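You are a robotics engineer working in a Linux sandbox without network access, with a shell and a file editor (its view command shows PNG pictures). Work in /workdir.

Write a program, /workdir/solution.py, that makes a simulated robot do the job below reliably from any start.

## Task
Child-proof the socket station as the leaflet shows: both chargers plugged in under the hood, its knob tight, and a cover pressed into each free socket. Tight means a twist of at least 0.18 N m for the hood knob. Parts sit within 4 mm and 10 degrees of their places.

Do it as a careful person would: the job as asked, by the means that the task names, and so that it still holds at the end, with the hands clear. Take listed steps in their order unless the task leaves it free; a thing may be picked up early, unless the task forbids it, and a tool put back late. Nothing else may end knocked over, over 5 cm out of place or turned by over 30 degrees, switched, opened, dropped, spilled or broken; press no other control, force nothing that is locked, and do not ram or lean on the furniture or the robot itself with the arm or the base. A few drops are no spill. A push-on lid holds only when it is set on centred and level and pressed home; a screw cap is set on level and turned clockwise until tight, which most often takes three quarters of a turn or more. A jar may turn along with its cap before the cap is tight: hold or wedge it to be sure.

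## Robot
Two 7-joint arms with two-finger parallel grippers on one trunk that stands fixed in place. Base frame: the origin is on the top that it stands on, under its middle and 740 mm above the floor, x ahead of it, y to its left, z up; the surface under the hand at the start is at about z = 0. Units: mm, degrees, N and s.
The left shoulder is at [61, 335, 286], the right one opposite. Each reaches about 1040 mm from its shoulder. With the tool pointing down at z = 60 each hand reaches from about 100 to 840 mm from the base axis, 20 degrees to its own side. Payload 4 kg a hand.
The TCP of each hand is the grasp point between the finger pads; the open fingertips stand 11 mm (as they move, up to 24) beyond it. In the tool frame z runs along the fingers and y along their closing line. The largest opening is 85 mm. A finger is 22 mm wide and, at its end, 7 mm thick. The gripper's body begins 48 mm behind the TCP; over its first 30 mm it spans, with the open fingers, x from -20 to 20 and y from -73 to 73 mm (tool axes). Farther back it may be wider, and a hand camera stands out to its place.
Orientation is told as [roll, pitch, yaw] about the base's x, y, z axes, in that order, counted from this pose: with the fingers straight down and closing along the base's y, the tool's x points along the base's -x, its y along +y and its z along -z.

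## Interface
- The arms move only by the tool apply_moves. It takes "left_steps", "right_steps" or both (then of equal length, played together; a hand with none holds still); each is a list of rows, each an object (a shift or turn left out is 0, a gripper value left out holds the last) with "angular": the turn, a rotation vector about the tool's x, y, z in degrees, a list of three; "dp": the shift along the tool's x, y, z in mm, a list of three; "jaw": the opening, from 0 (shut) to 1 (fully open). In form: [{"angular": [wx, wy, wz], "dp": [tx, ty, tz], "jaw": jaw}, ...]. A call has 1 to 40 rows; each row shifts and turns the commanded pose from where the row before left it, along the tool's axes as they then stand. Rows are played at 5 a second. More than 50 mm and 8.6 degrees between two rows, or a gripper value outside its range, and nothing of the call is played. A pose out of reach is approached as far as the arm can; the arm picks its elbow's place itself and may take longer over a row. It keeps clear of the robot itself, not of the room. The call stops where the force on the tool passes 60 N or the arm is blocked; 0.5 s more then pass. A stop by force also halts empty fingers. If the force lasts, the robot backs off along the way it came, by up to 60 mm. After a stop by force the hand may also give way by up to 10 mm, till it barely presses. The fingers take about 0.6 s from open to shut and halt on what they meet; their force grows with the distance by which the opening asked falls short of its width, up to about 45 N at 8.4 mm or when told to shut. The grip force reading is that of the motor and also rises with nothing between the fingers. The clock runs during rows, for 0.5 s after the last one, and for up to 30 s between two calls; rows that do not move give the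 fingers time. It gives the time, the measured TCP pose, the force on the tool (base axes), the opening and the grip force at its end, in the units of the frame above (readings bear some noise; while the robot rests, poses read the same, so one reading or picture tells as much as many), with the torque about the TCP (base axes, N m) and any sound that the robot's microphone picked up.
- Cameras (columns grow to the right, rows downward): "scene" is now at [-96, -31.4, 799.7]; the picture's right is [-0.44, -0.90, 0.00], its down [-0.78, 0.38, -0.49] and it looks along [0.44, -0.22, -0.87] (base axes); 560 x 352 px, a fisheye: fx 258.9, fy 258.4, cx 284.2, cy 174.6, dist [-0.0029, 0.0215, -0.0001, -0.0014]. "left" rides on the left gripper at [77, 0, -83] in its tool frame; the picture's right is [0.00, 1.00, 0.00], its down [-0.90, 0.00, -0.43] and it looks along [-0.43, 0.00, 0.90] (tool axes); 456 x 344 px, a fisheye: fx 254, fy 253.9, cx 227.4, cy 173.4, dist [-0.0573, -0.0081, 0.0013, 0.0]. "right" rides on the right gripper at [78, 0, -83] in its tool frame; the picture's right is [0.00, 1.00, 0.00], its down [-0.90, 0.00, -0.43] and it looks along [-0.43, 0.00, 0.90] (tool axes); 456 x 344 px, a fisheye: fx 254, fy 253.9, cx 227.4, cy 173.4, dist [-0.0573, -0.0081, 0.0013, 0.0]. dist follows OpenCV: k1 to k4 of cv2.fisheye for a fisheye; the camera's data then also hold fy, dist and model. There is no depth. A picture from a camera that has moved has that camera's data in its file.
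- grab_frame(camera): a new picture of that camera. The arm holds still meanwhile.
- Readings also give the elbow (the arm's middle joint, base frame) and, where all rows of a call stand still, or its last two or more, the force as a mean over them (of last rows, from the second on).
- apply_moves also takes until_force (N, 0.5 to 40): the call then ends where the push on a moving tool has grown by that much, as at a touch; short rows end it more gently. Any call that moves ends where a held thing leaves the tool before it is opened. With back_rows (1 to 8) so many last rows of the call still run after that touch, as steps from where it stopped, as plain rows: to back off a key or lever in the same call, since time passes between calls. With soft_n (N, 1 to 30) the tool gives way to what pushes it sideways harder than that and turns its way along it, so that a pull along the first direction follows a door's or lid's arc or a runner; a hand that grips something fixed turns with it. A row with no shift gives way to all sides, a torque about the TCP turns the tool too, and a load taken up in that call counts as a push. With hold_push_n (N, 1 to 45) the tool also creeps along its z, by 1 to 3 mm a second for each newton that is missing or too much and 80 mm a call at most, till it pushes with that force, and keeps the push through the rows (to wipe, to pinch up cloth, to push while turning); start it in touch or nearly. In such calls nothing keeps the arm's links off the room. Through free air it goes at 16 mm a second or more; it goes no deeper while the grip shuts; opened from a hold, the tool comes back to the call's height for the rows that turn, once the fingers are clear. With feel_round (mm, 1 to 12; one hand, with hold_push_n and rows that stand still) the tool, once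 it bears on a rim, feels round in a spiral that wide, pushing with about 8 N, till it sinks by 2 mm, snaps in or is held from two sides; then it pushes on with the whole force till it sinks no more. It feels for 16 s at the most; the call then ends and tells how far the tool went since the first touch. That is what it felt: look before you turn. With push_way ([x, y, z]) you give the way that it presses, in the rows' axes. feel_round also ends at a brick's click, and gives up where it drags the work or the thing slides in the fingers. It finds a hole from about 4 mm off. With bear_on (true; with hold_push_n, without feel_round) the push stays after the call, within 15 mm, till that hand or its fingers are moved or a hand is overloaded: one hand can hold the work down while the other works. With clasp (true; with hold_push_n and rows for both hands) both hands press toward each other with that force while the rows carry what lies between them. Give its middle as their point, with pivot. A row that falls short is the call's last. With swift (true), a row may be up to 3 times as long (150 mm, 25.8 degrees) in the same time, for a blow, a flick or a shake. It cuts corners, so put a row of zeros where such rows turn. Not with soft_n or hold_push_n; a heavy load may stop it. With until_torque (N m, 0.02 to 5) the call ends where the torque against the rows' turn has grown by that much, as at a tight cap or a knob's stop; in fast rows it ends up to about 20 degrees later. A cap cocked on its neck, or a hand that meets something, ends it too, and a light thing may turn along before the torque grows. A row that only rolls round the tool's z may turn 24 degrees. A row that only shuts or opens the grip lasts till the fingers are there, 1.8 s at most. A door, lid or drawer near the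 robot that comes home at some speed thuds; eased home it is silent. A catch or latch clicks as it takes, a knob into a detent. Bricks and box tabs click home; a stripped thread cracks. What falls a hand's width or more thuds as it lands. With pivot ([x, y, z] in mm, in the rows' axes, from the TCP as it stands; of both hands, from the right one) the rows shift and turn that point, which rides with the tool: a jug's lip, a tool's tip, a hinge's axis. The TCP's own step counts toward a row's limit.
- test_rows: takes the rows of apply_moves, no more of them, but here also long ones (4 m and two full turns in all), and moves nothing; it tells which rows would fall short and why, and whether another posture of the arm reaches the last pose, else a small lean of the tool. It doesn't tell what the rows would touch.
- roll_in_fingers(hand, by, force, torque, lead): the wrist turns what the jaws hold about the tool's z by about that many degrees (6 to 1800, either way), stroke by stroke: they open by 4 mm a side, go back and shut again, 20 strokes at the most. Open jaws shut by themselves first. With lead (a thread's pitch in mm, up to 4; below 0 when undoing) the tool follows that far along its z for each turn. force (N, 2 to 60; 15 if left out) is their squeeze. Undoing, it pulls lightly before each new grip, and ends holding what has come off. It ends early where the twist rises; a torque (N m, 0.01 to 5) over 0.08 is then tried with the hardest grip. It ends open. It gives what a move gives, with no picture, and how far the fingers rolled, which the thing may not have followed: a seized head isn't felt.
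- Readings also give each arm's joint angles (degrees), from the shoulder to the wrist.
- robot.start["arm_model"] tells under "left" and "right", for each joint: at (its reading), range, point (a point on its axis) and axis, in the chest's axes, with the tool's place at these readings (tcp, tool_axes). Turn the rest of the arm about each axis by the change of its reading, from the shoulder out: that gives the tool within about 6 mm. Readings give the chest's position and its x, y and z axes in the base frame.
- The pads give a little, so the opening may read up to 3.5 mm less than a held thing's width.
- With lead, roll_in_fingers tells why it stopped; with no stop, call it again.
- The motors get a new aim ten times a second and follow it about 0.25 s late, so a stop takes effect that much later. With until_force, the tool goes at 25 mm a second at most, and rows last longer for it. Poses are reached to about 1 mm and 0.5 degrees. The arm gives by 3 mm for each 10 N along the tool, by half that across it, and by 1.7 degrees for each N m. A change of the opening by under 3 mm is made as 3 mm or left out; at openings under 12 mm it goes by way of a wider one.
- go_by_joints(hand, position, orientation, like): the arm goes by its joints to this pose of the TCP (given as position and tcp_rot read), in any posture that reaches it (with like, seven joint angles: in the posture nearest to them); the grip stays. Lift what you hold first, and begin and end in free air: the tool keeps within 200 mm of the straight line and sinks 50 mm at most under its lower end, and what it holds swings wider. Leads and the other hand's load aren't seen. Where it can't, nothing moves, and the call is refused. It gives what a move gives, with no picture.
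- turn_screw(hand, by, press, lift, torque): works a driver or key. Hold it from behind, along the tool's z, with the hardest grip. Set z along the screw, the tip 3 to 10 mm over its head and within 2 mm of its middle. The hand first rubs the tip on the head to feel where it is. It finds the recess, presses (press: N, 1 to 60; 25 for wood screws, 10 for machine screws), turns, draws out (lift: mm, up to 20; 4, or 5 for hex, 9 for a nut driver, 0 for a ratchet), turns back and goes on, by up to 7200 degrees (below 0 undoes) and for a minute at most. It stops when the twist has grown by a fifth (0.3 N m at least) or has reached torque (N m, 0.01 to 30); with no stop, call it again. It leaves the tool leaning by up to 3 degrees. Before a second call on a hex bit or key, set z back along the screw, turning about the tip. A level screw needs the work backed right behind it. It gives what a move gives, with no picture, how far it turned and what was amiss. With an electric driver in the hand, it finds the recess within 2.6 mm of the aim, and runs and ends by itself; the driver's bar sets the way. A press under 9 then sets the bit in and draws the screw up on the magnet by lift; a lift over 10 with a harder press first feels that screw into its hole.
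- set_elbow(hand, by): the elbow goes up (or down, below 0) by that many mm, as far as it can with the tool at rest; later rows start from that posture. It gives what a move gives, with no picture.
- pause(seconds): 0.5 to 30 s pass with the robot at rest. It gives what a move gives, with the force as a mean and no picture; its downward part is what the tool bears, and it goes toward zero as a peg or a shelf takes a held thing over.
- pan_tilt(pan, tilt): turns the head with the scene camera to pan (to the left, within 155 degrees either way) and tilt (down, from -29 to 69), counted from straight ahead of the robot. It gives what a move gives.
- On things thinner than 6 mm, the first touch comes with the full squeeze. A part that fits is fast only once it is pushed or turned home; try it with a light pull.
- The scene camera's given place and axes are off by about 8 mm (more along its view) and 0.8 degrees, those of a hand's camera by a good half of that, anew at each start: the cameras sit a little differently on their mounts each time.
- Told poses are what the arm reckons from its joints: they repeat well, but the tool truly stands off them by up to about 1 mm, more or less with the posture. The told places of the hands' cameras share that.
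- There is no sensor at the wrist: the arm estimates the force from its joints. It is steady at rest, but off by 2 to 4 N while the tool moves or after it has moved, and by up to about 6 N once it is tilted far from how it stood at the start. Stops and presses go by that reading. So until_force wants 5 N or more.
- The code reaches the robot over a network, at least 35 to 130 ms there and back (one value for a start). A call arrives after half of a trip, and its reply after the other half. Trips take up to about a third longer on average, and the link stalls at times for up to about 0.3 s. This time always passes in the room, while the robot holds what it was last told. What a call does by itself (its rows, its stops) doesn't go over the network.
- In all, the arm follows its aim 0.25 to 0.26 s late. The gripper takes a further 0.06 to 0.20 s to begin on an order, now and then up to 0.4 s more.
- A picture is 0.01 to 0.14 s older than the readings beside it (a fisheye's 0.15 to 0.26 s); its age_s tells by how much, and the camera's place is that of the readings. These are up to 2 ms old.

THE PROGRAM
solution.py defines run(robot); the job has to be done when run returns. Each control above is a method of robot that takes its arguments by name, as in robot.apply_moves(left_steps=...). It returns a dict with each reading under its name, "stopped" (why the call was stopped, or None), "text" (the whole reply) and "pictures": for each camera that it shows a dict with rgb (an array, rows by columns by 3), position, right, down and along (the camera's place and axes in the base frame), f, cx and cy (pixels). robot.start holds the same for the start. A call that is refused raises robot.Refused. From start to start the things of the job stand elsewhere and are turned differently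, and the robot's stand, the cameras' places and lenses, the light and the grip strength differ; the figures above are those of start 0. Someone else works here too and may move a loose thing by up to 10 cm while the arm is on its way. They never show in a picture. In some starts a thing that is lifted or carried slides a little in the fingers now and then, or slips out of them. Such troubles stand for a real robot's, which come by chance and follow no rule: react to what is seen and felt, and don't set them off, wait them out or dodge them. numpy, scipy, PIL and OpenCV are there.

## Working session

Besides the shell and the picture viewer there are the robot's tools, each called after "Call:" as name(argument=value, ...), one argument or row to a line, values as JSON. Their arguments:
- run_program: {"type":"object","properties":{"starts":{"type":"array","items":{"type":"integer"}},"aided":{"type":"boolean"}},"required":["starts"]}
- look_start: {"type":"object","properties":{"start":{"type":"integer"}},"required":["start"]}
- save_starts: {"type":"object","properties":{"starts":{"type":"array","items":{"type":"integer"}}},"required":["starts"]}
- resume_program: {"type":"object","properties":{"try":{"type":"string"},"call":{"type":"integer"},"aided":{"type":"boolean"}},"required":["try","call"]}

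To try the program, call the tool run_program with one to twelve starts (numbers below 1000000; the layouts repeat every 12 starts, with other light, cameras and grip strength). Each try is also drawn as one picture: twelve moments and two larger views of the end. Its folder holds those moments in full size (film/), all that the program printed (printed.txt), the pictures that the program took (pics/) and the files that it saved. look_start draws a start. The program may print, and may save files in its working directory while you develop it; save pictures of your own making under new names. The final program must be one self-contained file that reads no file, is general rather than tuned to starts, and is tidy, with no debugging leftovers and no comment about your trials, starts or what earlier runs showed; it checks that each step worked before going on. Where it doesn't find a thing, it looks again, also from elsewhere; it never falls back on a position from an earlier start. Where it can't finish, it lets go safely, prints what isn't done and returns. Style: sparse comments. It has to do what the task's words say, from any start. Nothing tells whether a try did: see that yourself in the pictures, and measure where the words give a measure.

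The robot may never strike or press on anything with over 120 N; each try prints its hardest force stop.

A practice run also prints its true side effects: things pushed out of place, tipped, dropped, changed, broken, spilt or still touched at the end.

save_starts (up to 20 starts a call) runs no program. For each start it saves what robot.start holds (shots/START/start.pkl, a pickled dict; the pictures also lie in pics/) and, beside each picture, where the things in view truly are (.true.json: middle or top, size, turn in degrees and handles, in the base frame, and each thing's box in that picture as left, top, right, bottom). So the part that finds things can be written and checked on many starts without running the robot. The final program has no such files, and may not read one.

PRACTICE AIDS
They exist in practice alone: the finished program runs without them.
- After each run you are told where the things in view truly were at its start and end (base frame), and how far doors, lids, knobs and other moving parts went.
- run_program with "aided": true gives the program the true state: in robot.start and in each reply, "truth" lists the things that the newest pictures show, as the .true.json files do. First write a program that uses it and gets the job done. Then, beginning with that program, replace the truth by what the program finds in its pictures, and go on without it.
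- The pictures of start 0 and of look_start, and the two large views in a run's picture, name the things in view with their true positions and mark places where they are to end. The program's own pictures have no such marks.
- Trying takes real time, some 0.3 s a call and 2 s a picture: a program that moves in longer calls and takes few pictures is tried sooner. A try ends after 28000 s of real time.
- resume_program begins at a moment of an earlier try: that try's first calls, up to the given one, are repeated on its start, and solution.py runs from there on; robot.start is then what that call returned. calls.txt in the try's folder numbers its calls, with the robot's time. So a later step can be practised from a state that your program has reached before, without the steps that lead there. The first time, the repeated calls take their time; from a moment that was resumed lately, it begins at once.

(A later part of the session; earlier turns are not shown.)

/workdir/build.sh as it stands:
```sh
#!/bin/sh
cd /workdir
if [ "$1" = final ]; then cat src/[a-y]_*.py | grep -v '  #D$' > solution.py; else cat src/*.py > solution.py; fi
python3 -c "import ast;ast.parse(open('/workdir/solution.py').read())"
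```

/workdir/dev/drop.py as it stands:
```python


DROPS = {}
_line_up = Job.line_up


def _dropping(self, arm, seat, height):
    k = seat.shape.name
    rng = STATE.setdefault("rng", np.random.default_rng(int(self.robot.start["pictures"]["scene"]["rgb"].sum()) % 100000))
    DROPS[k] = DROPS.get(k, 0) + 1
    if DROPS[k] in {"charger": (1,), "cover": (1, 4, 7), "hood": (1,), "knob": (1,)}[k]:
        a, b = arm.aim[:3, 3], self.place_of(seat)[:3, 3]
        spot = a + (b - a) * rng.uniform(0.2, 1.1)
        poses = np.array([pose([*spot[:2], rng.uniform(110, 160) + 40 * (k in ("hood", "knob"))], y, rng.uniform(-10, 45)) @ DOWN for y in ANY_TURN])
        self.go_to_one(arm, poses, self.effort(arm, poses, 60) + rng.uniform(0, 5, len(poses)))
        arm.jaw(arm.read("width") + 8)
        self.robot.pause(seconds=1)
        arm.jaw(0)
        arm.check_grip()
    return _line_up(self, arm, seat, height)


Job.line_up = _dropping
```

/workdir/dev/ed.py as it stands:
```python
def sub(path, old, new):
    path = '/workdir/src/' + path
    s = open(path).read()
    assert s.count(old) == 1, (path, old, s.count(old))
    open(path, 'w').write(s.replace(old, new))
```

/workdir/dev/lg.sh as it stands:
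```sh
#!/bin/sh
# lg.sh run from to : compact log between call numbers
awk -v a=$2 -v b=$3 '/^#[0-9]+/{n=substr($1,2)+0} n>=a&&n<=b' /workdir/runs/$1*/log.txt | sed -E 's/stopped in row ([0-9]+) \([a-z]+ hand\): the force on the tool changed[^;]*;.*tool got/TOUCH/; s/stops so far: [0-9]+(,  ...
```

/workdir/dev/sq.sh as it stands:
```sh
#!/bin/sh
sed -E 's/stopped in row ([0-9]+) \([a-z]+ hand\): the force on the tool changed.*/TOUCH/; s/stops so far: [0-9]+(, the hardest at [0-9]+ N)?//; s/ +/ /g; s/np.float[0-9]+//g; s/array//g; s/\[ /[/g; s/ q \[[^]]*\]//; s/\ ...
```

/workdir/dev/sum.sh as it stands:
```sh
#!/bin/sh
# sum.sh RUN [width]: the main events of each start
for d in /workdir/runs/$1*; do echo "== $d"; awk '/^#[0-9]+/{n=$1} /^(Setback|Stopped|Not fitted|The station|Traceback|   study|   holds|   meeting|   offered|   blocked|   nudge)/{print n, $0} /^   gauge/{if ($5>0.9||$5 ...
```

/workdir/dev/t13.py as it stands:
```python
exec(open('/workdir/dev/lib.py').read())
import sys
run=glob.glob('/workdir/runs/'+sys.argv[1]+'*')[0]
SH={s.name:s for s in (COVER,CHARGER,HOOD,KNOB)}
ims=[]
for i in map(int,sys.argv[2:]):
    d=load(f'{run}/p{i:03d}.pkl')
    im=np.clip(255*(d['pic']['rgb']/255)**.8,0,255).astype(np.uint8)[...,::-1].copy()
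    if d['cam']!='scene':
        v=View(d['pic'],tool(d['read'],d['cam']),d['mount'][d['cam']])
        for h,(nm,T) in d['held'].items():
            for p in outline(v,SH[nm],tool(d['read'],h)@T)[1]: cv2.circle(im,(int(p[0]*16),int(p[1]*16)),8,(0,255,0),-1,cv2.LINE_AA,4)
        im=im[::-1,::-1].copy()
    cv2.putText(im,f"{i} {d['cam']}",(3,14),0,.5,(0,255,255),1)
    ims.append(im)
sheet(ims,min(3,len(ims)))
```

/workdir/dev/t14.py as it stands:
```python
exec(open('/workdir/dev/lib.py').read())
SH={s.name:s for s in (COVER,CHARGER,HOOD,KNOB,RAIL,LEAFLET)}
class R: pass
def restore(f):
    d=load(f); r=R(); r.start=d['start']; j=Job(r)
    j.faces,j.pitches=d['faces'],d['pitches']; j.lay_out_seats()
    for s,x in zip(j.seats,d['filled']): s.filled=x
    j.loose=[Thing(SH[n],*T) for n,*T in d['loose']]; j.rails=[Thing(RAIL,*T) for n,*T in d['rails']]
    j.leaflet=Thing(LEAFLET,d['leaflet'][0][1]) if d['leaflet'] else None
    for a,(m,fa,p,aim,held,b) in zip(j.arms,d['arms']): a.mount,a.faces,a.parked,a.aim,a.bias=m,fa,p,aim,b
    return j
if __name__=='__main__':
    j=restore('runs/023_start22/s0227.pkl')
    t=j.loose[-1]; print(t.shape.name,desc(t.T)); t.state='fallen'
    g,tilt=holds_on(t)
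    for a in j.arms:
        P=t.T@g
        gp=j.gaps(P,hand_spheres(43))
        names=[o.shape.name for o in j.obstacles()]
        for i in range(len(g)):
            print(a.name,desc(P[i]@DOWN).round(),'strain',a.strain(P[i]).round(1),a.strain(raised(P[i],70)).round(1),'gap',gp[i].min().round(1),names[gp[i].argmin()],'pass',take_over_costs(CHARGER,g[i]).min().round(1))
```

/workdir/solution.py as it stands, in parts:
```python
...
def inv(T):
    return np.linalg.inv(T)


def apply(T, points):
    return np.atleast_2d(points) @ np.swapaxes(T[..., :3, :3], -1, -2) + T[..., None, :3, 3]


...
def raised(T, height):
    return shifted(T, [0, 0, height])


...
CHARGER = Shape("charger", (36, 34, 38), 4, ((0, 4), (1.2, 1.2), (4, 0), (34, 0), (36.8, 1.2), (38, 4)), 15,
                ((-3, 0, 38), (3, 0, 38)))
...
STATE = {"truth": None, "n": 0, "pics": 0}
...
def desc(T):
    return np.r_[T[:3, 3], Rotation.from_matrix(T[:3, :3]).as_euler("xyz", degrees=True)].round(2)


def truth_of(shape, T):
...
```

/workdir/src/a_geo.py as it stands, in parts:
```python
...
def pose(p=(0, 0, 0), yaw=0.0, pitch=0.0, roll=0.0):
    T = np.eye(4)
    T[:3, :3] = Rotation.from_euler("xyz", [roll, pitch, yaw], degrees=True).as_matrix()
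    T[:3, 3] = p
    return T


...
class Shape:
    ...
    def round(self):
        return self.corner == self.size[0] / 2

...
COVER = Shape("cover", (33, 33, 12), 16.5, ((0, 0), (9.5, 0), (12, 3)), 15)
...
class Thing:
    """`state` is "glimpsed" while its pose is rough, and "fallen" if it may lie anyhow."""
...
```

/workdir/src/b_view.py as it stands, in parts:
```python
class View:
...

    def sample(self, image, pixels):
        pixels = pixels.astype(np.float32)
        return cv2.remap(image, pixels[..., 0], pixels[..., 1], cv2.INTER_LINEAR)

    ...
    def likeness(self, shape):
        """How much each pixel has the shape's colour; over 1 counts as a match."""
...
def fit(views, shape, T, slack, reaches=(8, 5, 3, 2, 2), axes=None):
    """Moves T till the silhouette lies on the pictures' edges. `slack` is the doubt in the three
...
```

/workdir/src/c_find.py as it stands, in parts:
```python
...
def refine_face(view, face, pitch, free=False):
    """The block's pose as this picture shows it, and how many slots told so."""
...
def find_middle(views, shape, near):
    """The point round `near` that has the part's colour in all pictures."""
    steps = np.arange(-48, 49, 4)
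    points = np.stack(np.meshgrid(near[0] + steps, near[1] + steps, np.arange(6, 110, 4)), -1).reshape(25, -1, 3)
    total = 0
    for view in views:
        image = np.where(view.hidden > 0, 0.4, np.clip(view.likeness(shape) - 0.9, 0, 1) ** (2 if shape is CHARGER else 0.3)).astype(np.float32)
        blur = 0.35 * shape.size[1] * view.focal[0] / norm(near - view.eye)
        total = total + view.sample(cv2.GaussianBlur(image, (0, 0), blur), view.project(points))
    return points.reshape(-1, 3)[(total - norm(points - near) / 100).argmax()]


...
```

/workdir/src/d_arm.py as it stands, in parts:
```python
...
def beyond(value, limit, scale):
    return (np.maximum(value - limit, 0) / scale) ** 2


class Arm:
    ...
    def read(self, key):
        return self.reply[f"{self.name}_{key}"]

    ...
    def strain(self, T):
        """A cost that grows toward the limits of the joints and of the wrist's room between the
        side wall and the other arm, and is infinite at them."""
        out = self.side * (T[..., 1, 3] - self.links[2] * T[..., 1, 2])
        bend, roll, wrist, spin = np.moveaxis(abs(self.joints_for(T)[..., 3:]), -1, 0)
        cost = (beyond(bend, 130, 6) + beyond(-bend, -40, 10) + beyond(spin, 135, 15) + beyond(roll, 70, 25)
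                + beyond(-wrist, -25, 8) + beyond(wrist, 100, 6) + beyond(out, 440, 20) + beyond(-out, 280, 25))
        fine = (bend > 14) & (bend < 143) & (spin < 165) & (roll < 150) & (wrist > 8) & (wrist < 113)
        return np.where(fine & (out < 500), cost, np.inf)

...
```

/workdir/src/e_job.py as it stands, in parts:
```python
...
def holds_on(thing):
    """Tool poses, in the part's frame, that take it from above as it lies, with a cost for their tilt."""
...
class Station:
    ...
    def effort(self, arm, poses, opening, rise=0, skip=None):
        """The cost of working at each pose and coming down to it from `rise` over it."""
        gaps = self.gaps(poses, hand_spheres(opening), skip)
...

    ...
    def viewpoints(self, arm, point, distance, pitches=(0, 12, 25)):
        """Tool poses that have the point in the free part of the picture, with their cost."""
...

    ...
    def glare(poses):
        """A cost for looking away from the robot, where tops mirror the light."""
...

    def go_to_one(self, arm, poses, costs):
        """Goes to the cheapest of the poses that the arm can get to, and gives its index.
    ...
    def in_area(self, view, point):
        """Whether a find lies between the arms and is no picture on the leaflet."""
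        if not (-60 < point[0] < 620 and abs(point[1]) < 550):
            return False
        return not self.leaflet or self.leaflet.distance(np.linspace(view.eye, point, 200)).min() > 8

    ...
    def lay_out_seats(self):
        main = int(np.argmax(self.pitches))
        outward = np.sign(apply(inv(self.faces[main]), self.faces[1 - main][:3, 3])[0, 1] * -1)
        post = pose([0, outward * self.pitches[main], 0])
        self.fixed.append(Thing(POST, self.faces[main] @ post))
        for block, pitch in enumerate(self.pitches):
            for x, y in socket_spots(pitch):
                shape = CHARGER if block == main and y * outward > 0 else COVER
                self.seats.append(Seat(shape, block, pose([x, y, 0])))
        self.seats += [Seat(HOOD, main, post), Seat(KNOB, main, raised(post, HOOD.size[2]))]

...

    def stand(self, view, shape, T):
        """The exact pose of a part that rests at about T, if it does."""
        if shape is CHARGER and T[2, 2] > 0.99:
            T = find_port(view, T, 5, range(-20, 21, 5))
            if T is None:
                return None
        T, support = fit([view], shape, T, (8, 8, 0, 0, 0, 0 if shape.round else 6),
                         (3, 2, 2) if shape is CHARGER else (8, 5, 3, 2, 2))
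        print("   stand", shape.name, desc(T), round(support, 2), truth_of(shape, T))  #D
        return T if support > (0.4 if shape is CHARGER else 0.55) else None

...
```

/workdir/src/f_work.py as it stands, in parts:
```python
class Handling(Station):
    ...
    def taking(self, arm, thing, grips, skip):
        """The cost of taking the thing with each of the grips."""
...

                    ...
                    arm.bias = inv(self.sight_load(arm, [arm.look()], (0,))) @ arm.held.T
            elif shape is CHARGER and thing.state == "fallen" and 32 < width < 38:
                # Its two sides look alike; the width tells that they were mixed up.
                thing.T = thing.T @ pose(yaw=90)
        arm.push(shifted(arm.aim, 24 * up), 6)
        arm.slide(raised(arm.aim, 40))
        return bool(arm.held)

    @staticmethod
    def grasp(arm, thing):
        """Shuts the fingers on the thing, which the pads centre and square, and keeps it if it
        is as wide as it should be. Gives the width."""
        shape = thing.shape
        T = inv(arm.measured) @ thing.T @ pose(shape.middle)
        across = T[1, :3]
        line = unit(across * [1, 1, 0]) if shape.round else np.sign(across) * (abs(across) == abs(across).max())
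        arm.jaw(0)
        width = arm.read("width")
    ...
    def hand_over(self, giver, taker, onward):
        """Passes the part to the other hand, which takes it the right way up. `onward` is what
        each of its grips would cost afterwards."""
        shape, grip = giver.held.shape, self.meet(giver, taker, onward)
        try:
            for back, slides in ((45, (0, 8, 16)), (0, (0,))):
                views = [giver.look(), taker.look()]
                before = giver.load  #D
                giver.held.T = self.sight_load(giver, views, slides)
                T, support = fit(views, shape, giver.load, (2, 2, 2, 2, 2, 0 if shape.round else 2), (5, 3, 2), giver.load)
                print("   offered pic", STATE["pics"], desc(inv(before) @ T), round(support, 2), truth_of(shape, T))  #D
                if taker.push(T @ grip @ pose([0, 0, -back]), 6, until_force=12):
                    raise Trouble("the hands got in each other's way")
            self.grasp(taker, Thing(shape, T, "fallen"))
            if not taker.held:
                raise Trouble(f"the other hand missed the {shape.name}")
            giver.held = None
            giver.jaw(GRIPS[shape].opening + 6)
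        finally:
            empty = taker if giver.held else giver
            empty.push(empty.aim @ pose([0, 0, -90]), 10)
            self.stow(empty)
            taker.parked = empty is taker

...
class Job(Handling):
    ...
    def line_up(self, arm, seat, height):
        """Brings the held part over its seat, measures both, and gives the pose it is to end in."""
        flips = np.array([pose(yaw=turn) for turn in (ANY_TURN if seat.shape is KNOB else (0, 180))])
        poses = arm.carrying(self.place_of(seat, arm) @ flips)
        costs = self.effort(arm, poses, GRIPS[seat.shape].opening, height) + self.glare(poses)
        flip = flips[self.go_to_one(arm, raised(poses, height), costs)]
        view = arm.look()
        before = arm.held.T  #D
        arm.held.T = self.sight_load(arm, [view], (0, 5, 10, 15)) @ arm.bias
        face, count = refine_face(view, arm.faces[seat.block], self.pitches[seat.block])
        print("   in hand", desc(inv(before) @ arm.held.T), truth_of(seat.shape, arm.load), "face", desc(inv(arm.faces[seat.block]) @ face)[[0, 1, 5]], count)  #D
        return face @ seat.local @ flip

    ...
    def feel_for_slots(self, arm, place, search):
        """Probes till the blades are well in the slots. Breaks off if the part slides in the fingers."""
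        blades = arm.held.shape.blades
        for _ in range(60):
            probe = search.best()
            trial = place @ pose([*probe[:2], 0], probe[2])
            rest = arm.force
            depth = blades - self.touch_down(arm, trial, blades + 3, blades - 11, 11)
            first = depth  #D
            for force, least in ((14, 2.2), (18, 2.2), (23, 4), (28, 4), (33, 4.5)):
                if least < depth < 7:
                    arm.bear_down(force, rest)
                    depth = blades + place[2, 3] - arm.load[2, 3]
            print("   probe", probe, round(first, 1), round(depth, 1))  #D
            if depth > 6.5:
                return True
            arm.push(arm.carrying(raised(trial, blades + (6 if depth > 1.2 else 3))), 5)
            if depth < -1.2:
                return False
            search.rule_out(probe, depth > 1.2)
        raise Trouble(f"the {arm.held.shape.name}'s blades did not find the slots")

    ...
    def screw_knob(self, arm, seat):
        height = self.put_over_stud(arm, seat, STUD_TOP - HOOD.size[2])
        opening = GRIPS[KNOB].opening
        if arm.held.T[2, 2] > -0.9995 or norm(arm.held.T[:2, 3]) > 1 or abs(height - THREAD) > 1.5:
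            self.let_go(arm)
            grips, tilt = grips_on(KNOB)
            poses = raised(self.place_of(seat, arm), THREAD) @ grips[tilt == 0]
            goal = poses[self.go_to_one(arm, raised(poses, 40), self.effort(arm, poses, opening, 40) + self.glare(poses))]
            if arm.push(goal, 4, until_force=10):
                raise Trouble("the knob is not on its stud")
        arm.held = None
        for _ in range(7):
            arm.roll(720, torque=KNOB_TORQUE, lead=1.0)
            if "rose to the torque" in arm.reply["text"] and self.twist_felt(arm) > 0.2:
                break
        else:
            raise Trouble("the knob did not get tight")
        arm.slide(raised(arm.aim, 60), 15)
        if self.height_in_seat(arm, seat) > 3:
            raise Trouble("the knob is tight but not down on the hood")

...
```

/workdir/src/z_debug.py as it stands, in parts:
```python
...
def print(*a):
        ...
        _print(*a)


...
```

Call:
run_program(
  starts=[21,23,25,26],
)

```text
start 21: the program ran to its end; ended at 2162 s after 1029 calls; force stops 0; side effects: none; picture: runs/034_start21/film.png
truly, at the start (base frame, mm): charger hood middle [343.0, 327.0, 25.0], turned -101.0 degrees; wall charger middle [399.0, 190.0, 34.0], turned -102.0 degrees; wall charger middle [344.0, 202.0, 34.0], turned -102.0 degrees; socket cover middle [290.0, 213.0, 21.0], turned -102.0 degrees; socket cover middle [235.0, 225.0, 21.0], turned -102.0 degrees; socket cover middle [386.0, -421.0, 21.0], turned -110.0 degrees; socket cover middle [334.0, -401.0, 21.0], turned -110.0 degrees; socket cover middle [281.0, -382.0, 21.0], turned -110.0 degrees; socket cover middle [229.0, -362.0, 21.0], turned -110.0 degrees; hood knob middle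 [139.0, 263.0, 9.0], turned -172.0 degrees; socket leaflet middle [559.0, -126.0, 133.0], turned -88.0 degrees; plug rail middle [317.0, 207.0, 11.0], turned -102.0 degrees; plug rail middle [307.0, -391.0, 11.0], turned -110.0 degrees
truly, at the end (base frame, mm): charger hood middle [270.0, 122.0, 59.0], turned 91.0 degrees; wall charger middle [300.0, 123.0, 46.0], turned 180.0 degrees; wall charger middle [240.0, 123.0, 46.0], turned 0.0 degrees; socket cover middle [300.0, 55.0, 33.0], turned -1.0 degrees; socket cover middle [240.0, -180.0, 33.0], turned -180.0 degrees; socket cover middle [300.0, -240.0, 33.0], turned 0.0 degrees; socket cover middle [300.0, -180.0, 33.0], turned 0.0 degrees; socket cover middle [240.0, 55.0, 33.0], turned 0.0 degrees; socket cover middle [240.0, -240.0, 33.0], turned 0.0 degrees; hood knob middle [270.0, 123.0, 93.0], turned -170.0 degrees
Setback: the charger slipped out of the fingers.
Setback: the charger has to be laid down another way.
Setback: the cover slipped out of the fingers.
Setback: the cover slipped out of the fingers.
Setback: the cover slipped out of the fingers.
Setback: the hood slipped out of the fingers.
Setback: the hood could not be taken.
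Setback: the knob slipped out of the fingers.
The station is child-proofed.

start 23: the program ran to its end; ended at 1819 s after 894 calls; force stops 0; side effects: none; picture: runs/034_start23/film.png
truly, at the start (base frame, mm): charger hood middle [305.0, 355.0, 25.0], turned -96.0 degrees; wall charger middle [376.0, 238.0, 34.0], turned -91.0 degrees; wall charger middle [320.0, 239.0, 34.0], turned -91.0 degrees; socket cover middle [264.0, 239.0, 21.0], turned -91.0 degrees; socket cover middle [208.0, 240.0, 21.0], turned -91.0 degrees; socket cover middle [328.0, -365.0, 21.0], turned -105.0 degrees; socket cover middle [274.0, -350.0, 21.0], turned -105.0 degrees; socket cover middle [220.0, -335.0, 21.0], turned -105.0 degrees; socket cover middle [166.0, -320.0, 21.0], turned -105.0 degrees; hood knob middle [178.0, 324.0, 9.0], turned 155.0 degrees; socket leaflet middle [556.0, 8.0, 133.0], turned -96.0 degrees; plug rail middle [292.0, 239.0, 11.0], turned -91.0 degrees
truly, at the end (base frame, mm): charger hood middle [269.0, 124.0, 59.0], turned 90.0 degrees; socket cover middle [300.0, -180.0, 33.0], turned -180.0 degrees; socket cover middle [240.0, 55.0, 33.0], turned 0.0 degrees; socket cover middle [240.0, -180.0, 33.0], turned -180.0 degrees; socket cover middle [240.0, -240.0, 33.0], turned 0.0 degrees; socket cover middle [300.0, -240.0, 33.0], turned 0.0 degrees; socket cover middle [300.0, 55.0, 33.0], turned -1.0 degrees; hood knob middle [270.0, 123.0, 93.0], turned 122.0 degrees
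Setback: the charger slipped out of the fingers.
Setback: the cover slipped out of the fingers.
Setback: the cover slipped out of the fingers.
Setback: the cover slipped out of the fingers.
Setback: the hood slipped out of the fingers.
Setback: the knob slipped out of the fingers.
The station is child-proofed.

start 25: the program ran to its end; ended at 1835 s after 903 calls; force stops 0; side effects: none; picture: runs/034_start25/film.png
truly, at the start (base frame, mm): charger hood middle [379.0, 328.0, 25.0], turned -95.0 degrees; wall charger middle [342.0, 212.0, 34.0], turned -96.0 degrees; wall charger middle [287.0, 218.0, 34.0], turned -96.0 degrees; socket cover middle [231.0, 223.0, 21.0], turned -96.0 degrees; socket cover middle [175.0, 229.0, 21.0], turned -96.0 degrees; socket cover middle [358.0, -336.0, 21.0], turned -88.0 degrees; socket cover middle [302.0, -338.0, 21.0], turned -88.0 degrees; socket cover middle [246.0, -340.0, 21.0], turned -88.0 degrees; socket cover middle [191.0, -342.0, 21.0], turned -88.0 degrees; hood knob middle [289.0, 311.0, 9.0], turned 172.0 degrees; socket leaflet middle [561.0, 24.0, 133.0], turned -85.0 degrees; plug rail middle [259.0, 221.0, 11.0], turned -96.0 degrees; plug rail middle [274.0, -339.0, 11.0], turned -88.0 degrees
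truly, at the end (base frame, mm): charger hood middle [270.0, 124.0, 59.0], turned -90.0 degrees; wall charger middle [300.0, 123.0, 46.0], turned 0.0 degrees; wall charger middle [240.0, 123.0, 46.0], turned -180.0 degrees; socket cover middle [300.0, 55.0, 33.0], turned 180.0 degrees; socket cover middle [300.0, -180.0, 33.0], turned 0.0 degrees; socket cover middle [300.0, -240.0, 33.0], turned 179.0 degrees; socket cover middle [240.0, -240.0, 33.0], turned -1.0 degrees; socket cover middle [240.0, 55.0, 33.0], turned -1.0 degrees; socket cover middle [240.0, -180.0, 33.0], turned 0.0 degrees; hood knob middle [270.0, 123.0, 93.0], turned -113.0 degrees
Setback: the charger slipped out of the fingers.
Setback: the cover slipped out of the fingers.
Setback: the cover slipped out of the fingers.
Setback: the cover slipped out of the fingers.
Setback: the hood slipped out of the fingers.
Setback: the knob slipped out of the fingers.
The station is child-proofed.

start 26: the program ran to its end; ended at 2591 s after 1290 calls; force stops 0; side effects: none; picture: runs/034_start26/film.png
truly, at the start (base frame, mm): charger hood middle [353.0, 349.0, 25.0], turned -108.0 degrees; wall charger middle [382.0, 201.0, 34.0], turned -99.0 degrees; wall charger middle [326.0, 209.0, 34.0], turned -99.0 degrees; socket cover middle [271.0, 218.0, 21.0], turned -99.0 degrees; socket cover middle [216.0, 227.0, 21.0], turned -99.0 degrees; socket cover middle [378.0, -379.0, 21.0], turned -102.0 degrees; socket cover middle [323.0, -368.0, 21.0], turned -102.0 degrees; socket cover middle [269.0, -356.0, 21.0], turned -102.0 degrees; socket cover middle [214.0, -344.0, 21.0], turned -102.0 degrees; hood knob middle [157.0, 296.0, 9.0], turned 157.0 degrees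; socket leaflet middle [565.0, -49.0, 133.0], turned -85.0 degrees; plug rail middle [299.0, 214.0, 11.0], turned -99.0 degrees; plug rail middle [296.0, -362.0, 11.0], turned -102.0 degrees
truly, at the end (base frame, mm): charger hood middle [353.0, 349.0, 25.0], turned -108.0 degrees; wall charger middle [300.0, 123.0, 46.0], turned 0.0 degrees; wall charger middle [240.0, 123.0, 46.0], turned -180.0 degrees; socket cover middle [240.0, 55.0, 33.0], turned 0.0 degrees; socket cover middle [240.0, -240.0, 33.0], turned 1.0 degrees; socket cover middle [300.0, -180.0, 33.0], turned -1.0 degrees; socket cover middle [-84.0, -105.0, 17.0], turned 164.0 degrees; socket cover middle [300.0, -240.0, 33.0], turned 0.0 degrees; socket cover middle [240.0, -180.0, 33.0], turned 0.0 degrees; hood knob middle [157.0, 296.0, 9.0], turned 157.0 degrees
Setback: the charger slipped out of the fingers.
Setback: the cover slipped out of the fingers.
Setback: the cover slipped out of the fingers.
Setback: the cover slipped out of the fingers.
Setback: no loose cover is in sight.
Setback: no loose cover is in sight.
Setback: no loose cover is in sight.
Setback: no loose cover is in sight.
Setback: no loose cover is in sight.
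Setback: no loose cover is in sight.
Setback: no loose cover is in sight.
Setback: no loose cover is in sight.
Setback: no loose cover is in sight.
Setback: no loose cover is in sight.
Setback: no loose cover is in sight.
Setback: no loose cover is in sight.
Not fitted: cover, hood, knob.
```

```bash
cd /workdir; ./build.sh; dev/sum.sh 034_start26 150 | head -30
```

```text
== /workdir/runs/034_start26
#89 Setback: the charger slipped out of the fingers.
#131 study charger pic 29 [374.53 131.13 20.75] [383.41 113.7 17.09 -89.59 0.56 18.98] 0.81 
#131 holds [(17.389794625951996), (17.389794625951996)]
#144 meeting [0 0 36.01 0 0 0 ] 16.373876913567052 12.561970780362781 [380.2 0.04 189.9 -46.19 -21.1 172.01]
#149 offered pic 32 [0.11 0.46 -1.44 0.7 0.01 -0.31] 0.87 
#154 offered pic 34 [-0.04 -0.37 -0.2 -0.36 0.28 -0.65] 0.87 
#245 Setback: the cover slipped out of the fingers.
#294 study cover pic 53 [460.98 -334.59 5.72] [460.6 -337.95 12.07 46.02 0.49 -175.99] 0.92 
#390 Setback: the cover slipped out of the fingers.
#554 Setback: the cover slipped out of the fingers.
#593 study cover pic 97 [194.27 183.39 6.87] [193.72 184.12 16.54 93.22 -44.65 149.93] 0.92 
#638 holds [(103.49118008643973), (24.493427673995242)]
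#657 meeting [0 0 25 0 0 -45] 17.85665446378131 14.05665446378131 [379.84 0.21 189.82 25.04 -32.33 -131.4 ]
#662 offered pic 110 [-0.67 -0.63 -0.72 -0.41 0.58 -0 ] 0.75 
#667 offered pic 112 [0.05 -0.06 -0.11 0.11 -0.07 -0 ] 0.8 
#693 Setback: no loose cover is in sight.
#750 Setback: no loose cover is in sight.
#807 Setback: no loose cover is in sight.
#861 Setback: no loose cover is in sight.
#915 Setback: no loose cover is in sight.
#968 Setback: no loose cover is in sight.
#1019 Setback: no loose cover is in sight.
#1069 Setback: no loose cover is in sight.
#1124 Setback: no loose cover is in sight.
#1176 Setback: no loose cover is in sight.
#1232 Setback: no loose cover is in sight.
#1286 Setback: no loose cover is in sight.
#1290 Not fitted: cover, hood, knob.
```

View /workdir/runs/034_start26/film.png

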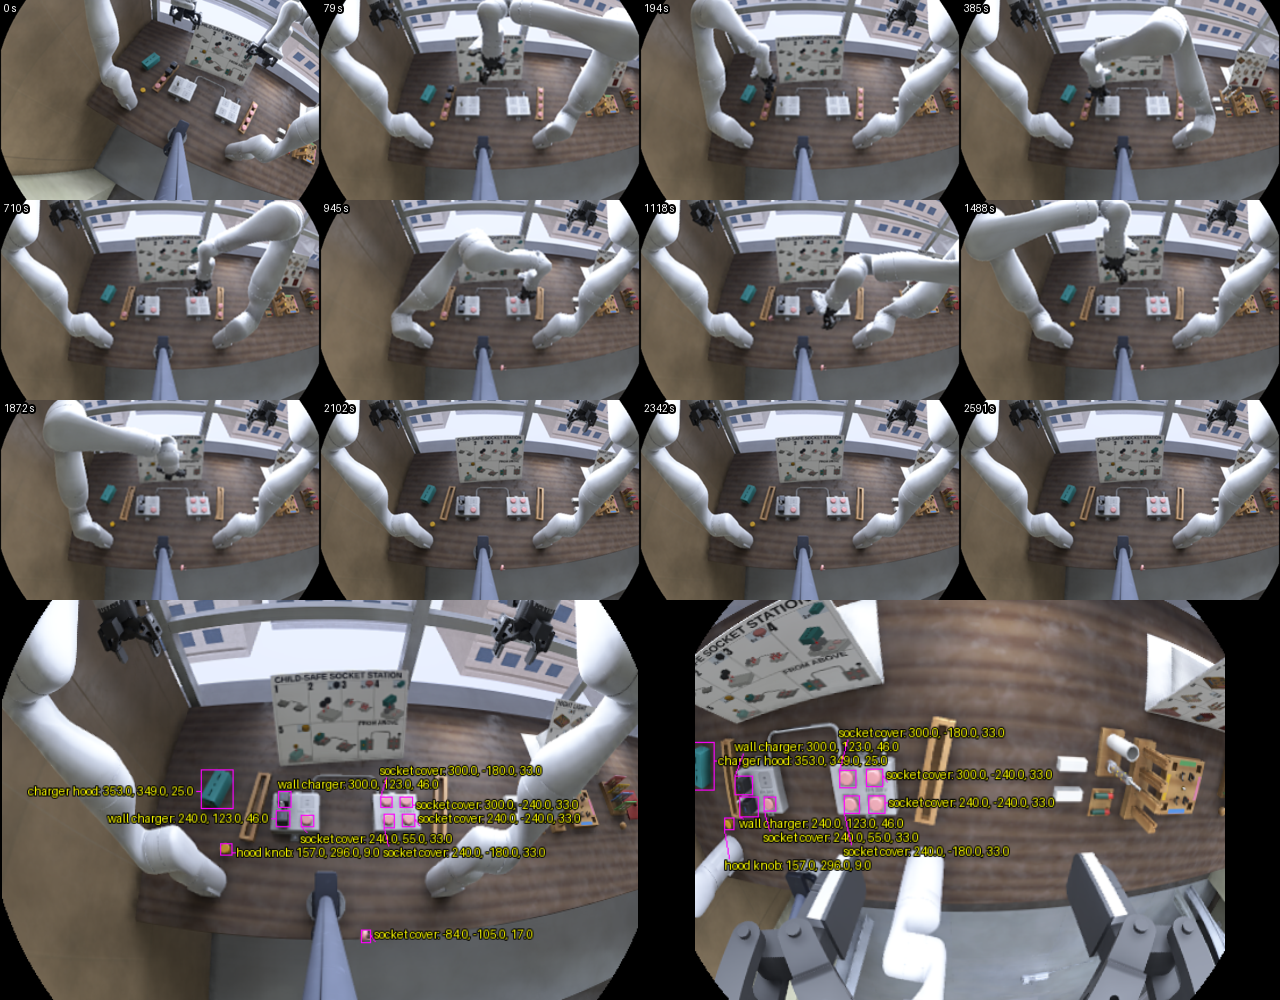

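```bash
cd /workdir; ls runs/034_start26/s*.pkl | head -6; cat > dev/t23.py <<'E'
exec(open('/workdir/dev/t14.py').read().split("if __name__")[0])
import glob
j=restore(sorted(glob.glob('/workdir/runs/034_start26/s*.pkl'))[5])
for p in ([-84,-105],[-40,-150],[-84,150],[20,-120],[60,-200],[100,0]):
    T=pose([*p,12],20,0,45)
    t=Thing(COVER,T,'fallen'); j.loose=[t]
    g,tilt=holds_on(t)
    print(p,[(a.name,round(float((j.taking(a,t,g,None)+tilt).min()),1),np.sort(j.viewpoints(a,t.centre,173,(-35,-27,-18,-5))[1])[[0,10,30]].round(), j.viewpoints(a,t.centre,280,(12,25))[1].min().round()) for a in j.arms])
E
python3 dev/t23.py
```

```text
runs/034_start26/s0089.pkl
runs/034_start26/s0245.pkl
runs/034_start26/s0390.pkl
runs/034_start26/s0554.pkl
runs/034_start26/s0693.pkl
runs/034_start26/s0750.pkl
[-84, -105] [('left', 2.2, array([0., 0., 1.]), np.float64(0.0)), ('right', 11.1, array([1., 1., 6.]), np.float64(0.0))]
[-40, -150] [('left', 2.2, array([0., 0., 1.]), np.float64(0.0)), ('right', 20.7, array([ 0.,  1., inf]), np.float64(0.0))]
[-84, 150] [('left', 17.5, array([0., 1., 4.]), np.float64(0.0)), ('right', 2.4, array([0., 0., 0.]), np.float64(0.0))]
[20, -120] [('left', 2.2, array([ 0.,  0., inf]), np.float64(0.0)), ('right', 63.7, array([ 2., inf, inf]), np.float64(0.0))]
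[60, -200] [('left', 5.2, array([ 0.,  0., inf]), np.float64(0.0)), ('right', 69.7, array([ 0.,  8., inf]), np.float64(3.0))]
[100, 0] [('left', 15.4, array([ 0.,  0., inf]), np.float64(0.0)), ('right', 58.6, array([ 0.,  0., inf]), np.float64(0.0))]
```

```bash
cd /workdir; cat > /tmp/e.py <<'E'
exec(open('/workdir/dev/ed.py').read())
sub('e_job.py','-60 < point[0] < 620','-120 < point[0] < 620')
sub('d_arm.py','''        """A cost that grows toward the limits of the joints and of the wrist's room between the
        side wall and the other arm, and is infinite at them."""
        out = self.side * (T[..., 1, 3] - self.links[2] * T[..., 1, 2])
''','''        """A cost that grows toward the limits of the joints and of the wrist's room between the
        side wall, the mast and the other arm, and is infinite at them."""
        ahead, out = np.moveaxis((T[..., :2, 3] - self.links[2] * T[..., :2, 2]) * [1, self.side], -1, 0)
''')
sub('d_arm.py','''                + beyond(-wrist, -25, 8) + beyond(wrist, 100, 6) + beyond(out, 440, 20) + beyond(-out, 280, 25))
''','''                + beyond(-wrist, -25, 8) + beyond(wrist, 100, 6)
                + beyond(out, 440, 20) + beyond(-out, np.clip(3 * ahead, -60, 280), 25))
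''')
E
python3 /tmp/e.py; python3 dev/t23.py; cat src/*.py dev/drop.py > solution.py
```

```text
[-84, -105] [('left', 24.3, array([  4.,  46., 116.]), np.float64(1.0)), ('right', 12.6, array([ 1.,  1., 20.]), np.float64(0.0))]
[-40, -150] [('left', 27.1, array([ 0.,  8., 76.]), np.float64(1.0)), ('right', 20.7, array([ 0.,  1., inf]), np.float64(0.0))]
[-84, 150] [('left', 17.5, array([0., 1., 5.]), np.float64(0.0)), ('right', 58.7, array([ 0.,  9., 65.]), np.float64(1.0))]
[20, -120] [('left', 7.9, array([ 0.,  2., inf]), np.float64(1.0)), ('right', 63.7, array([ 2., inf, inf]), np.float64(0.0))]
[60, -200] [('left', 5.8, array([ 0.,  1., inf]), np.float64(0.0)), ('right', 69.7, array([ 0.,  8., inf]), np.float64(3.0))]
[100, 0] [('left', 15.4, array([ 0.,  0., inf]), np.float64(0.0)), ('right', 58.6, array([ 0.,  0., inf]), np.float64(0.0))]
```

Call:
run_program(
  starts=[26],
)

```text
start 26: the program ran to its end; ended at 2363 s after 1191 calls; force stops 0; side effects: none; picture: runs/035_start26/film.png
truly, at the start (base frame, mm): charger hood middle [353.0, 349.0, 25.0], turned -108.0 degrees; wall charger middle [382.0, 201.0, 34.0], turned -99.0 degrees; wall charger middle [326.0, 209.0, 34.0], turned -99.0 degrees; socket cover middle [271.0, 218.0, 21.0], turned -99.0 degrees; socket cover middle [216.0, 227.0, 21.0], turned -99.0 degrees; socket cover middle [378.0, -379.0, 21.0], turned -102.0 degrees; socket cover middle [323.0, -368.0, 21.0], turned -102.0 degrees; socket cover middle [269.0, -356.0, 21.0], turned -102.0 degrees; socket cover middle [214.0, -344.0, 21.0], turned -102.0 degrees; hood knob middle [157.0, 296.0, 9.0], turned 157.0 degrees; socket leaflet middle [565.0, -49.0, 133.0], turned -85.0 degrees; plug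 rail middle [299.0, 214.0, 11.0], turned -99.0 degrees; plug rail middle [296.0, -362.0, 11.0], turned -102.0 degrees
truly, at the end (base frame, mm): charger hood middle [269.0, 123.0, 59.0], turned 90.0 degrees; socket cover middle [300.0, 55.0, 33.0], turned 1.0 degrees; socket cover middle [240.0, -180.0, 33.0], turned 0.0 degrees; socket cover middle [300.0, -180.0, 33.0], turned 0.0 degrees; socket cover middle [240.0, 55.0, 33.0], turned -1.0 degrees; socket cover middle [240.0, -240.0, 33.0], turned 0.0 degrees; socket cover middle [300.0, -240.0, 33.0], turned -180.0 degrees; hood knob middle [270.0, 123.0, 93.0], turned -15.0 degrees
Setback: the charger slipped out of the fingers.
Setback: the cover slipped out of the fingers.
Setback: the cover's blades did not find the slots.
Setback: the cover slipped out of the fingers.
Setback: the cover slipped out of the fingers.
Setback: the left hand cannot get to where it is needed.
Setback: the hood slipped out of the fingers.
Setback: the knob slipped out of the fingers.
The station is child-proofed.
```

```bash
cd /workdir; ./build.sh; dev/sum.sh 035_start26 150 | head -50
```

```text
== /workdir/runs/035_start26
#88 Setback: the charger slipped out of the fingers.
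#126 study charger pic 29 [377.63 146.06 21.72] [398.51 139.9 17.68 89.96 0.3 -94.9 ] 0.69 
#126 holds [(20.631829433654566), (20.631687480163844)]
#142 meeting [0 0 36.01 0 0 0 ] 16.444714312913526 12.327709077573196 [379.48 0.21 189.94 49.76 -13.84 165.77]
#147 offered pic 32 [0.37 -1.8 0.05 1.48 0.41 -0 ] 0.87 
#152 offered pic 34 [-0.06 0.43 -0.13 0.73 0.25 0.19] 0.86 
#235 Setback: the cover slipped out of the fingers.
#278 study cover pic 52 [220.38 182.19 7.06] [222.38 181.13 15.03 0.41 -0.13 -76.75] 0.95 
#479 Setback: the cover's blades did not find the slots.
#528 study cover pic 63 [317.75 -57.67 6.05] [319.23 -59.59 15.03 -0.01 0.12 -129.88] 0.97 
#551 probes 61
#580 Setback: the cover slipped out of the fingers.
#613 study cover pic 77 [215.39 -160.03 39.74] [214.88 -159.49 46.24 179.77 -0.05 -21.6 ] 0.83 
#613 holds [(11.70292034759919), (16.315210774853632)]
#634 meeting [0 0 25 0 0 60] 11.15813475510279 4.961756249999996 [420.38 -0.04 239.59 -78.12 83.48 -175.47]
#639 offered pic 80 [-0.25 0.29 1.86 0.16 0.91 0 ] 0.77 
#644 offered pic 82 [0.22 -0.48 -0.4 -1.04 -0.11 -0 ] 0.77 
#658 gauge miss -6.2 slid 0.4 tipped 3.5
#700 probes 11
#764 Setback: the cover slipped out of the fingers.
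#810 study cover pic 100 [456.77 -251.95 6.15] [456.37 -251.93 12.34 179.52 -0.31 -161.05] 0.85 
#810 holds [(17.248291989811662), (18.541935755021715)]
#828 blocked it found no way there; nothing moved {'hand': 'left', 'position': [437.91591965567386, -119.17918158666683, 250.0], 'orientation': [53.59
#828 blocked it found no way there; nothing moved {'hand': 'left', 'position': [438.34049206408315, -119.18666130967335, 250.0], 'orientation': [52.33
#828 blocked it found no way there; nothing moved {'hand': 'left', 'position': [438.9894845194016, -119.2292223758896, 250.0], 'orientation': [53.0999
#828 blocked it found no way there; nothing moved {'hand': 'left', 'position': [438.9894845194016, -119.2292223758896, 250.0], 'orientation': [53.0999
#828 blocked it found no way there; nothing moved {'hand': 'left', 'position': [438.2788100925043, -119.17753107471731, 250.0], 'orientation': [48.242
#828 Setback: the left hand cannot get to where it is needed.
#847 blocked it found no way there; nothing moved {'hand': 'left', 'position': [223.98187721122292, -330.22541511405495, 188.2742468189349], 'orientat
#874 study cover pic 109 [300.77 -59.62 5.45] [299.42 -60.12 12.39 179.77 0.08 -136.88] 0.83 
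#874 holds [(12.458251851837984), (11.851413095255005)]
#893 meeting [-0.09 -0.02 26.02 0 -6 15 ] 11.011425464024825 5.152637732444307 [419.74 -0.21 240.03 95.87 58.9 -174.14]
#898 offered pic 112 [0.13 -0.06 1.61 0.16 0.25 0 ] 0.72 
#903 offered pic 114 [0.41 -0.45 -0.76 -0.2 -0.4 0 ] 0.72 
#1022 Setback: the hood slipped out of the fingers.
#1048 study hood pic 135 [420.83 278.89 27.56] [420.99 280.47 0.91 -1.39 0.26 -103.11] 0.87 
#1090 Setback: the knob slipped out of the fingers.
#1138 study knob pic 151 [193.39 424.11 10.62] [191.72 435.19 19.05 178.87 -2.24 22.66] 0.9 
#1138 holds [(17.2331363758974), (18.500158626253626)]
#1152 meeting [0 0 27.88 0 0 -90 ] 8.013195594943605 2.422089091224207 [420.06 -0.23 239.92 71.97 -63.51 14.89]
#1157 offered pic 154 [-0.17 0.04 0.63 0.02 -1.15 -0 ] 0.71 
#1162 offered pic 156 [0.25 0.06 -1.22 0.03 0.99 0 ] 0.7 
#1191 The station is child-proofed.
```

```bash
cd /workdir; dev/lg.sh 035_start26 278 480 150 | grep -E "^ (probe|gauge|in hand|sits|press top|grip|stand)|^Setback" | tr -s ' ' | sed 's/ probe //' | paste -sd'|' | cut -c1-3000; echo;  dev/lg.sh 035_start26 640 700 150 | grep -E "^ (probe|gauge|in hand|sits|press top|grip)|^Setback" | paste -sd'|'; python3 dev/t13.py 035_start26 49 50 51 52 53 54
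```

```text
 grip [-0.09 0.02 26.02 0. -6. -15. ] 5.579717986943973| stand cover [222.5 181.23 15.03 0.41 -0.13 -76.75] 1.0 | in hand [-0.38 0.12 0.42 -0.15 -0.55 0. ] face [-0.14 -0.37 0.02] 6| gauge miss 0.7 slid 0.3 tipped 0.6|[0. 0. 0.] 0.1 0.1|[0. 0. -9.] 0.1 0.1|[0. 0. 9.] 0.1 0.1|[-1.5 -0.5 -3. ] 0.3 0.3|[1.5 0.5 3. ] 0.3 0.3|[-1. 1.5 3. ] 0.3 0.3|[1. -1.5 -3. ] 0.2 0.2|[-0.5 -2. 4. ] 0.3 0.3|[0.5 2. -4. ] 0.1 0.1|[-0.5 0. 17. ] 0.3 0.3|[0.5 0. -17. ] 0.5 0.5|[-2.5 0. 7. ] 0.2 0.2|[2.5 0. -7. ] 0.6 0.6|[1.5 -1. 12. ] 0.4 0.4|[-1.5 1. -12. ] 0.3 0.3|[-0.5 -2. -11. ] 0.6 0.6|[0.5 2. 11. ] 0.8 0.8|[-2.5 2. -2. ] 0.7 0.7|[2.5 -2. 2. ] 0.6 0.6|[-2.5 -2. 0. ] 0.6 0.6|[2.5 2. 0. ] 0.4 0.4|[-1. -0.5 -22. ] 0.6 0.6|[1. 0.5 22. ] 0.6 0.6|[-1.5 -1.5 13. ] 0.7 0.7|[1.5 1.5 -13. ] 0.6 0.6|[0. -3.5 -2. ] 0.6 0.6|[0. 3.5 2. ] 0.7 0.7|[-3. 0. -7.] 0.6 0.6|[3. 0. 7.] 0.7 0.7|[-2. 1.5 13. ] 0.9 0.9|[2. -1.5 -13. ] 1.0 1.0|[0. -0.5 29. ] 0.8 0.8|[0. 0.5 -29. ] 1.0 1.0|[-1. 3. -8.] 1.0 1.0|[1. -3. 8.] 0.9 0.9|[-0.5 2. -19. ] 0.8 0.8|[0.5 -2. 19. ] 0.8 0.8|[-2. -1.5 -15. ] 1.0 1.0|[2. 1.5 15. ] 1.3 1.3|[2. 1.5 10. ] 1.1 1.1|[2. 1.5 19. ] 1.0 1.0|[-1. 1. 24.] 0.8 0.8|[1. -1. -24.] 1.1 1.1|[2.5 2.5 11. ] 1.0 1.0|[-4. 0.5 2. ] 1.1 1.1|[4. -0.5 -2. ] 1.2 1.2|[4. -0.5 2. ] 1.1 1.1|[4. -1. -7.] 1.0 1.0|[4. 1. -5.] 1.3 1.3|[4. 1. 0.] 1.2 1.2|[4. 0.5 -9. ] 1.1 1.1|[4. 1. 4.] 1.3 1.3|[4. 1. 0.] 1.2 1.2|[4. 1. 7.] 1.2 1.2|[4. 1. 3.] 1.3 1.3|[4. 1. -3.] 1.2 1.2|[4. 1. 10.] 1.3 1.3|[4. 1. 4.] 1.3 1.3|[4. 1. 8.] 1.4 1.4|[4. 1. 0.] 1.6 1.6|Setback: the cover's blades did not find the slots.

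 in hand [2.1 4.2 -6.31 3.01 -1.73 -0.05] face [-0.1 -0.08 0. ] 2| gauge miss -6.2 slid 0.4 tipped 3.5| probe [0. 0. 0.] 2.8 3.0| probe [0. 0. -5.] 0.3 0.3| probe [0. 0. 5.] 1.2 1.2| probe [-1. 0. -3.] 1.2 1.2| probe [1. 0. 3.] 1.0 1.0| probe [-0.5 0. 12. ] 0.4 0.4| probe [0.5 0. -12. ] 1.3 1.3| probe [0.5 0. -8. ] 0.7 0.7| probe [0.5 0. -17. ] 0.3 0.3| probe [0.5 -1. -5. ] 0.2 0.2| probe [0.5 1. -4. ] 4.5 9.4| sits cover [0.01 -0.82 4.85 0. 0. 0. ] 0.94 
```

View /workdir/dev/v1.png

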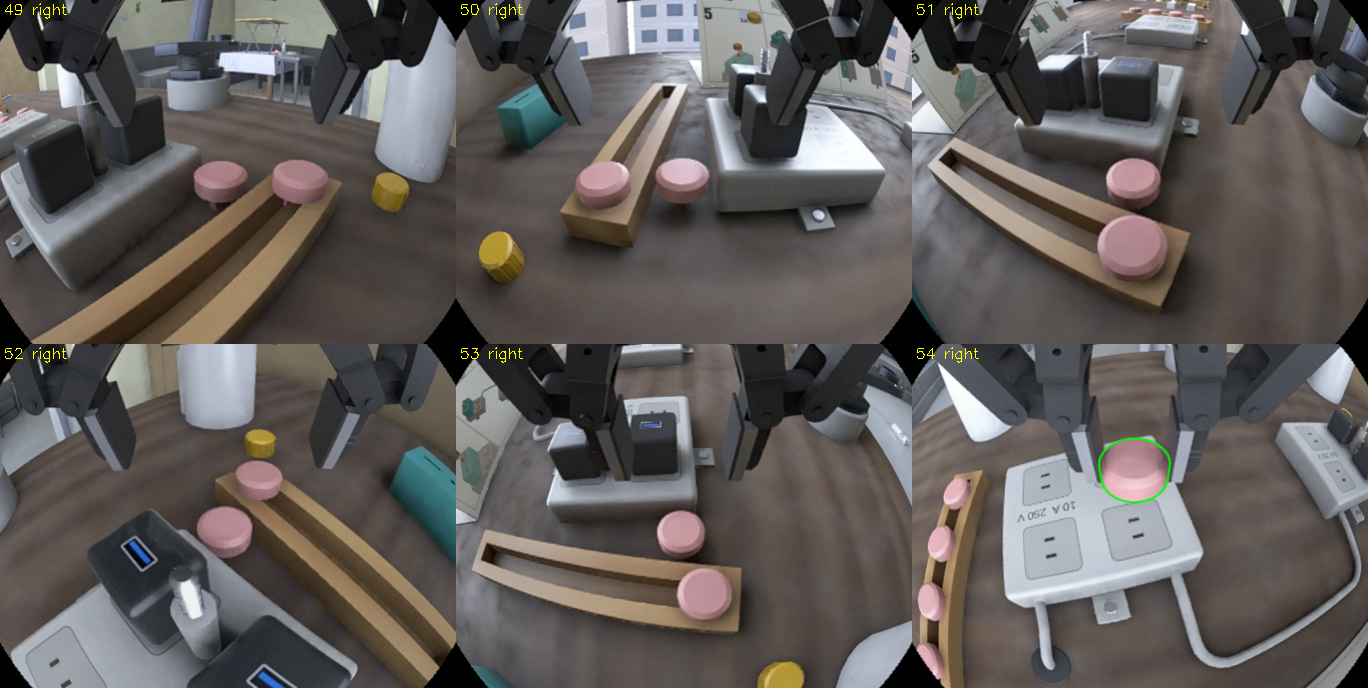

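```bash
cd /workdir; sed -i 's/        for _ in range(60):/        for _ in range(36):/' src/f_work.py; ./build.sh final; wc -l solution.py; python3 -m pyflakes solution.py 2>&1 | head; awk 'length>120{print FILENAME":"NR": "length}' solution.py; grep -n "#" solution.py; python3 - <<'E'
import ast,collections,re
src=open('/workdir/solution.py').read(); t=ast.parse(src)
for f in ast.walk(t):
    if isinstance(f,ast.FunctionDef):
        st={n.id for n in ast.walk(f) if isinstance(n,ast.Name) and isinstance(n.ctx,ast.Store)}|{a.arg for a in f.args.args}
        ld={n.id for n in ast.walk(f) if isinstance(n,ast.Name) and isinstance(n.ctx,ast.Load)}
        u=st-ld-{'_'}
        if u: print(f.name,f.lineno,u)
words=collections.Counter(re.findall(r'\w+',src))
for n in ast.walk(t):
    if isinstance(n,(ast.FunctionDef,ast.ClassDef)) and words[n.name]<2: print('unused',n.name)
for n in t.body:
    if isinstance(n,ast.Assign) and words[n.targets[0].id]<2: print('unused',n.targets[0].id)
E
```

```text
1725 solution.py
python3.13: No module named pyflakes
solution.py:573: 144
solution.py:1369: 123
solution.py:1634: 122
13:# Lengths are in mm and angles in degrees. A pose is a 4x4 matrix in the base frame.
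1302:                # Its two sides look alike; the width tells that they were mixed up.
sample 213 {'self'}
stand 1119 {'self'}
hand_over 1361 {'support'}
line_up 1506 {'count'}
```

```bash
cd /workdir; cat > /tmp/e.py <<'E'
exec(open('/workdir/dev/ed.py').read())
sub('c_find.py','''    total = 0
    for view in views:
        image = np.where(view.hidden > 0, 0.4, np.clip(view.likeness(shape) - 0.9, 0, 1) ** (2 if shape is CHARGER else 0.3)).astype(np.float32)
''','''    total, power = 0, 2 if shape is CHARGER else 0.3
    for view in views:
        image = np.where(view.hidden > 0, 0.4, np.clip(view.likeness(shape) - 0.9, 0, 1) ** power).astype(np.float32)
''')
sub('f_work.py','''                T, support = fit(views, shape, giver.load, (2, 2, 2, 2, 2, 0 if shape.round else 2), (5, 3, 2), giver.load)
                print("   offered pic", STATE["pics"], desc(inv(before) @ T), round(support, 2), truth_of(shape, T))  #D
''','''                T, _ = fit(views, shape, giver.load, (2, 2, 2, 2, 2, 0 if shape.round else 2), (5, 3, 2), giver.load)
                print("   offered pic", STATE["pics"], desc(inv(before) @ T), round(_, 2), truth_of(shape, T))  #D
''')
sub('f_work.py','''        face, count = refine_face(view, arm.faces[seat.block], self.pitches[seat.block])''','''        face, _ = refine_face(view, arm.faces[seat.block], self.pitches[seat.block])''')
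sub('f_work.py','''[[0, 1, 5]], count)  #D''','''[[0, 1, 5]], _)  #D''')
sub('f_work.py','''            goal = poses[self.go_to_one(arm, raised(poses, 40), self.effort(arm, poses, opening, 40) + self.glare(poses))]
''','''            costs = self.effort(arm, poses, opening, 40) + self.glare(poses)
            goal = poses[self.go_to_one(arm, raised(poses, 40), costs)]
''')
sub('b_view.py','''    def sample(self, image, pixels):''','''    @staticmethod
    def sample(image, pixels):''')
sub('e_job.py','''    def stand(self, view, shape, T):''','''    @staticmethod
    def stand(view, shape, T):''')
sub('e_job.py','''outward = np.sign(apply(inv(self.faces[main]), self.faces[1 - main][:3, 3])[0, 1] * -1)''','''outward = -np.sign(apply(inv(self.faces[main]), self.faces[1 - main][:3, 3])[0, 1])''')
E
python3 /tmp/e.py; ./build.sh final; awk 'length>120{print FILENAME":"NR": "length}' solution.py; grep -nE "print\(|open\(|pickle|STATE|truth|log\(" solution.py; grep -n -B3 -A3 '^class View\|^def find_blocks\|^def fingertip\|^class Grip\|^class Handling' solution.py | grep -c .; python3 -c "
import importlib.util as u;s=u.spec_from_file_location('s','/workdir/solution.py');m=u.module_from_spec(s);s.loader.exec_module(m);print('ok')"; cp solution.py dev/final_v1.py
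```

```text
405:    paper = np.log(green) + 4 * np.clip(np.log(green / red), -0.2, 0.05)
531:        down, across = np.gradient(cv2.GaussianBlur(np.log(laid(view.rgb) + 15), (0, 0), 1), axis=(0, 1))
1705:            print(f"Setback: {why}.")
1726:        print("The hands could not be parked.")
1728:    print(f"Not fitted: {', '.join(left)}." if left else "The station is child-proofed.")
39
ok
```

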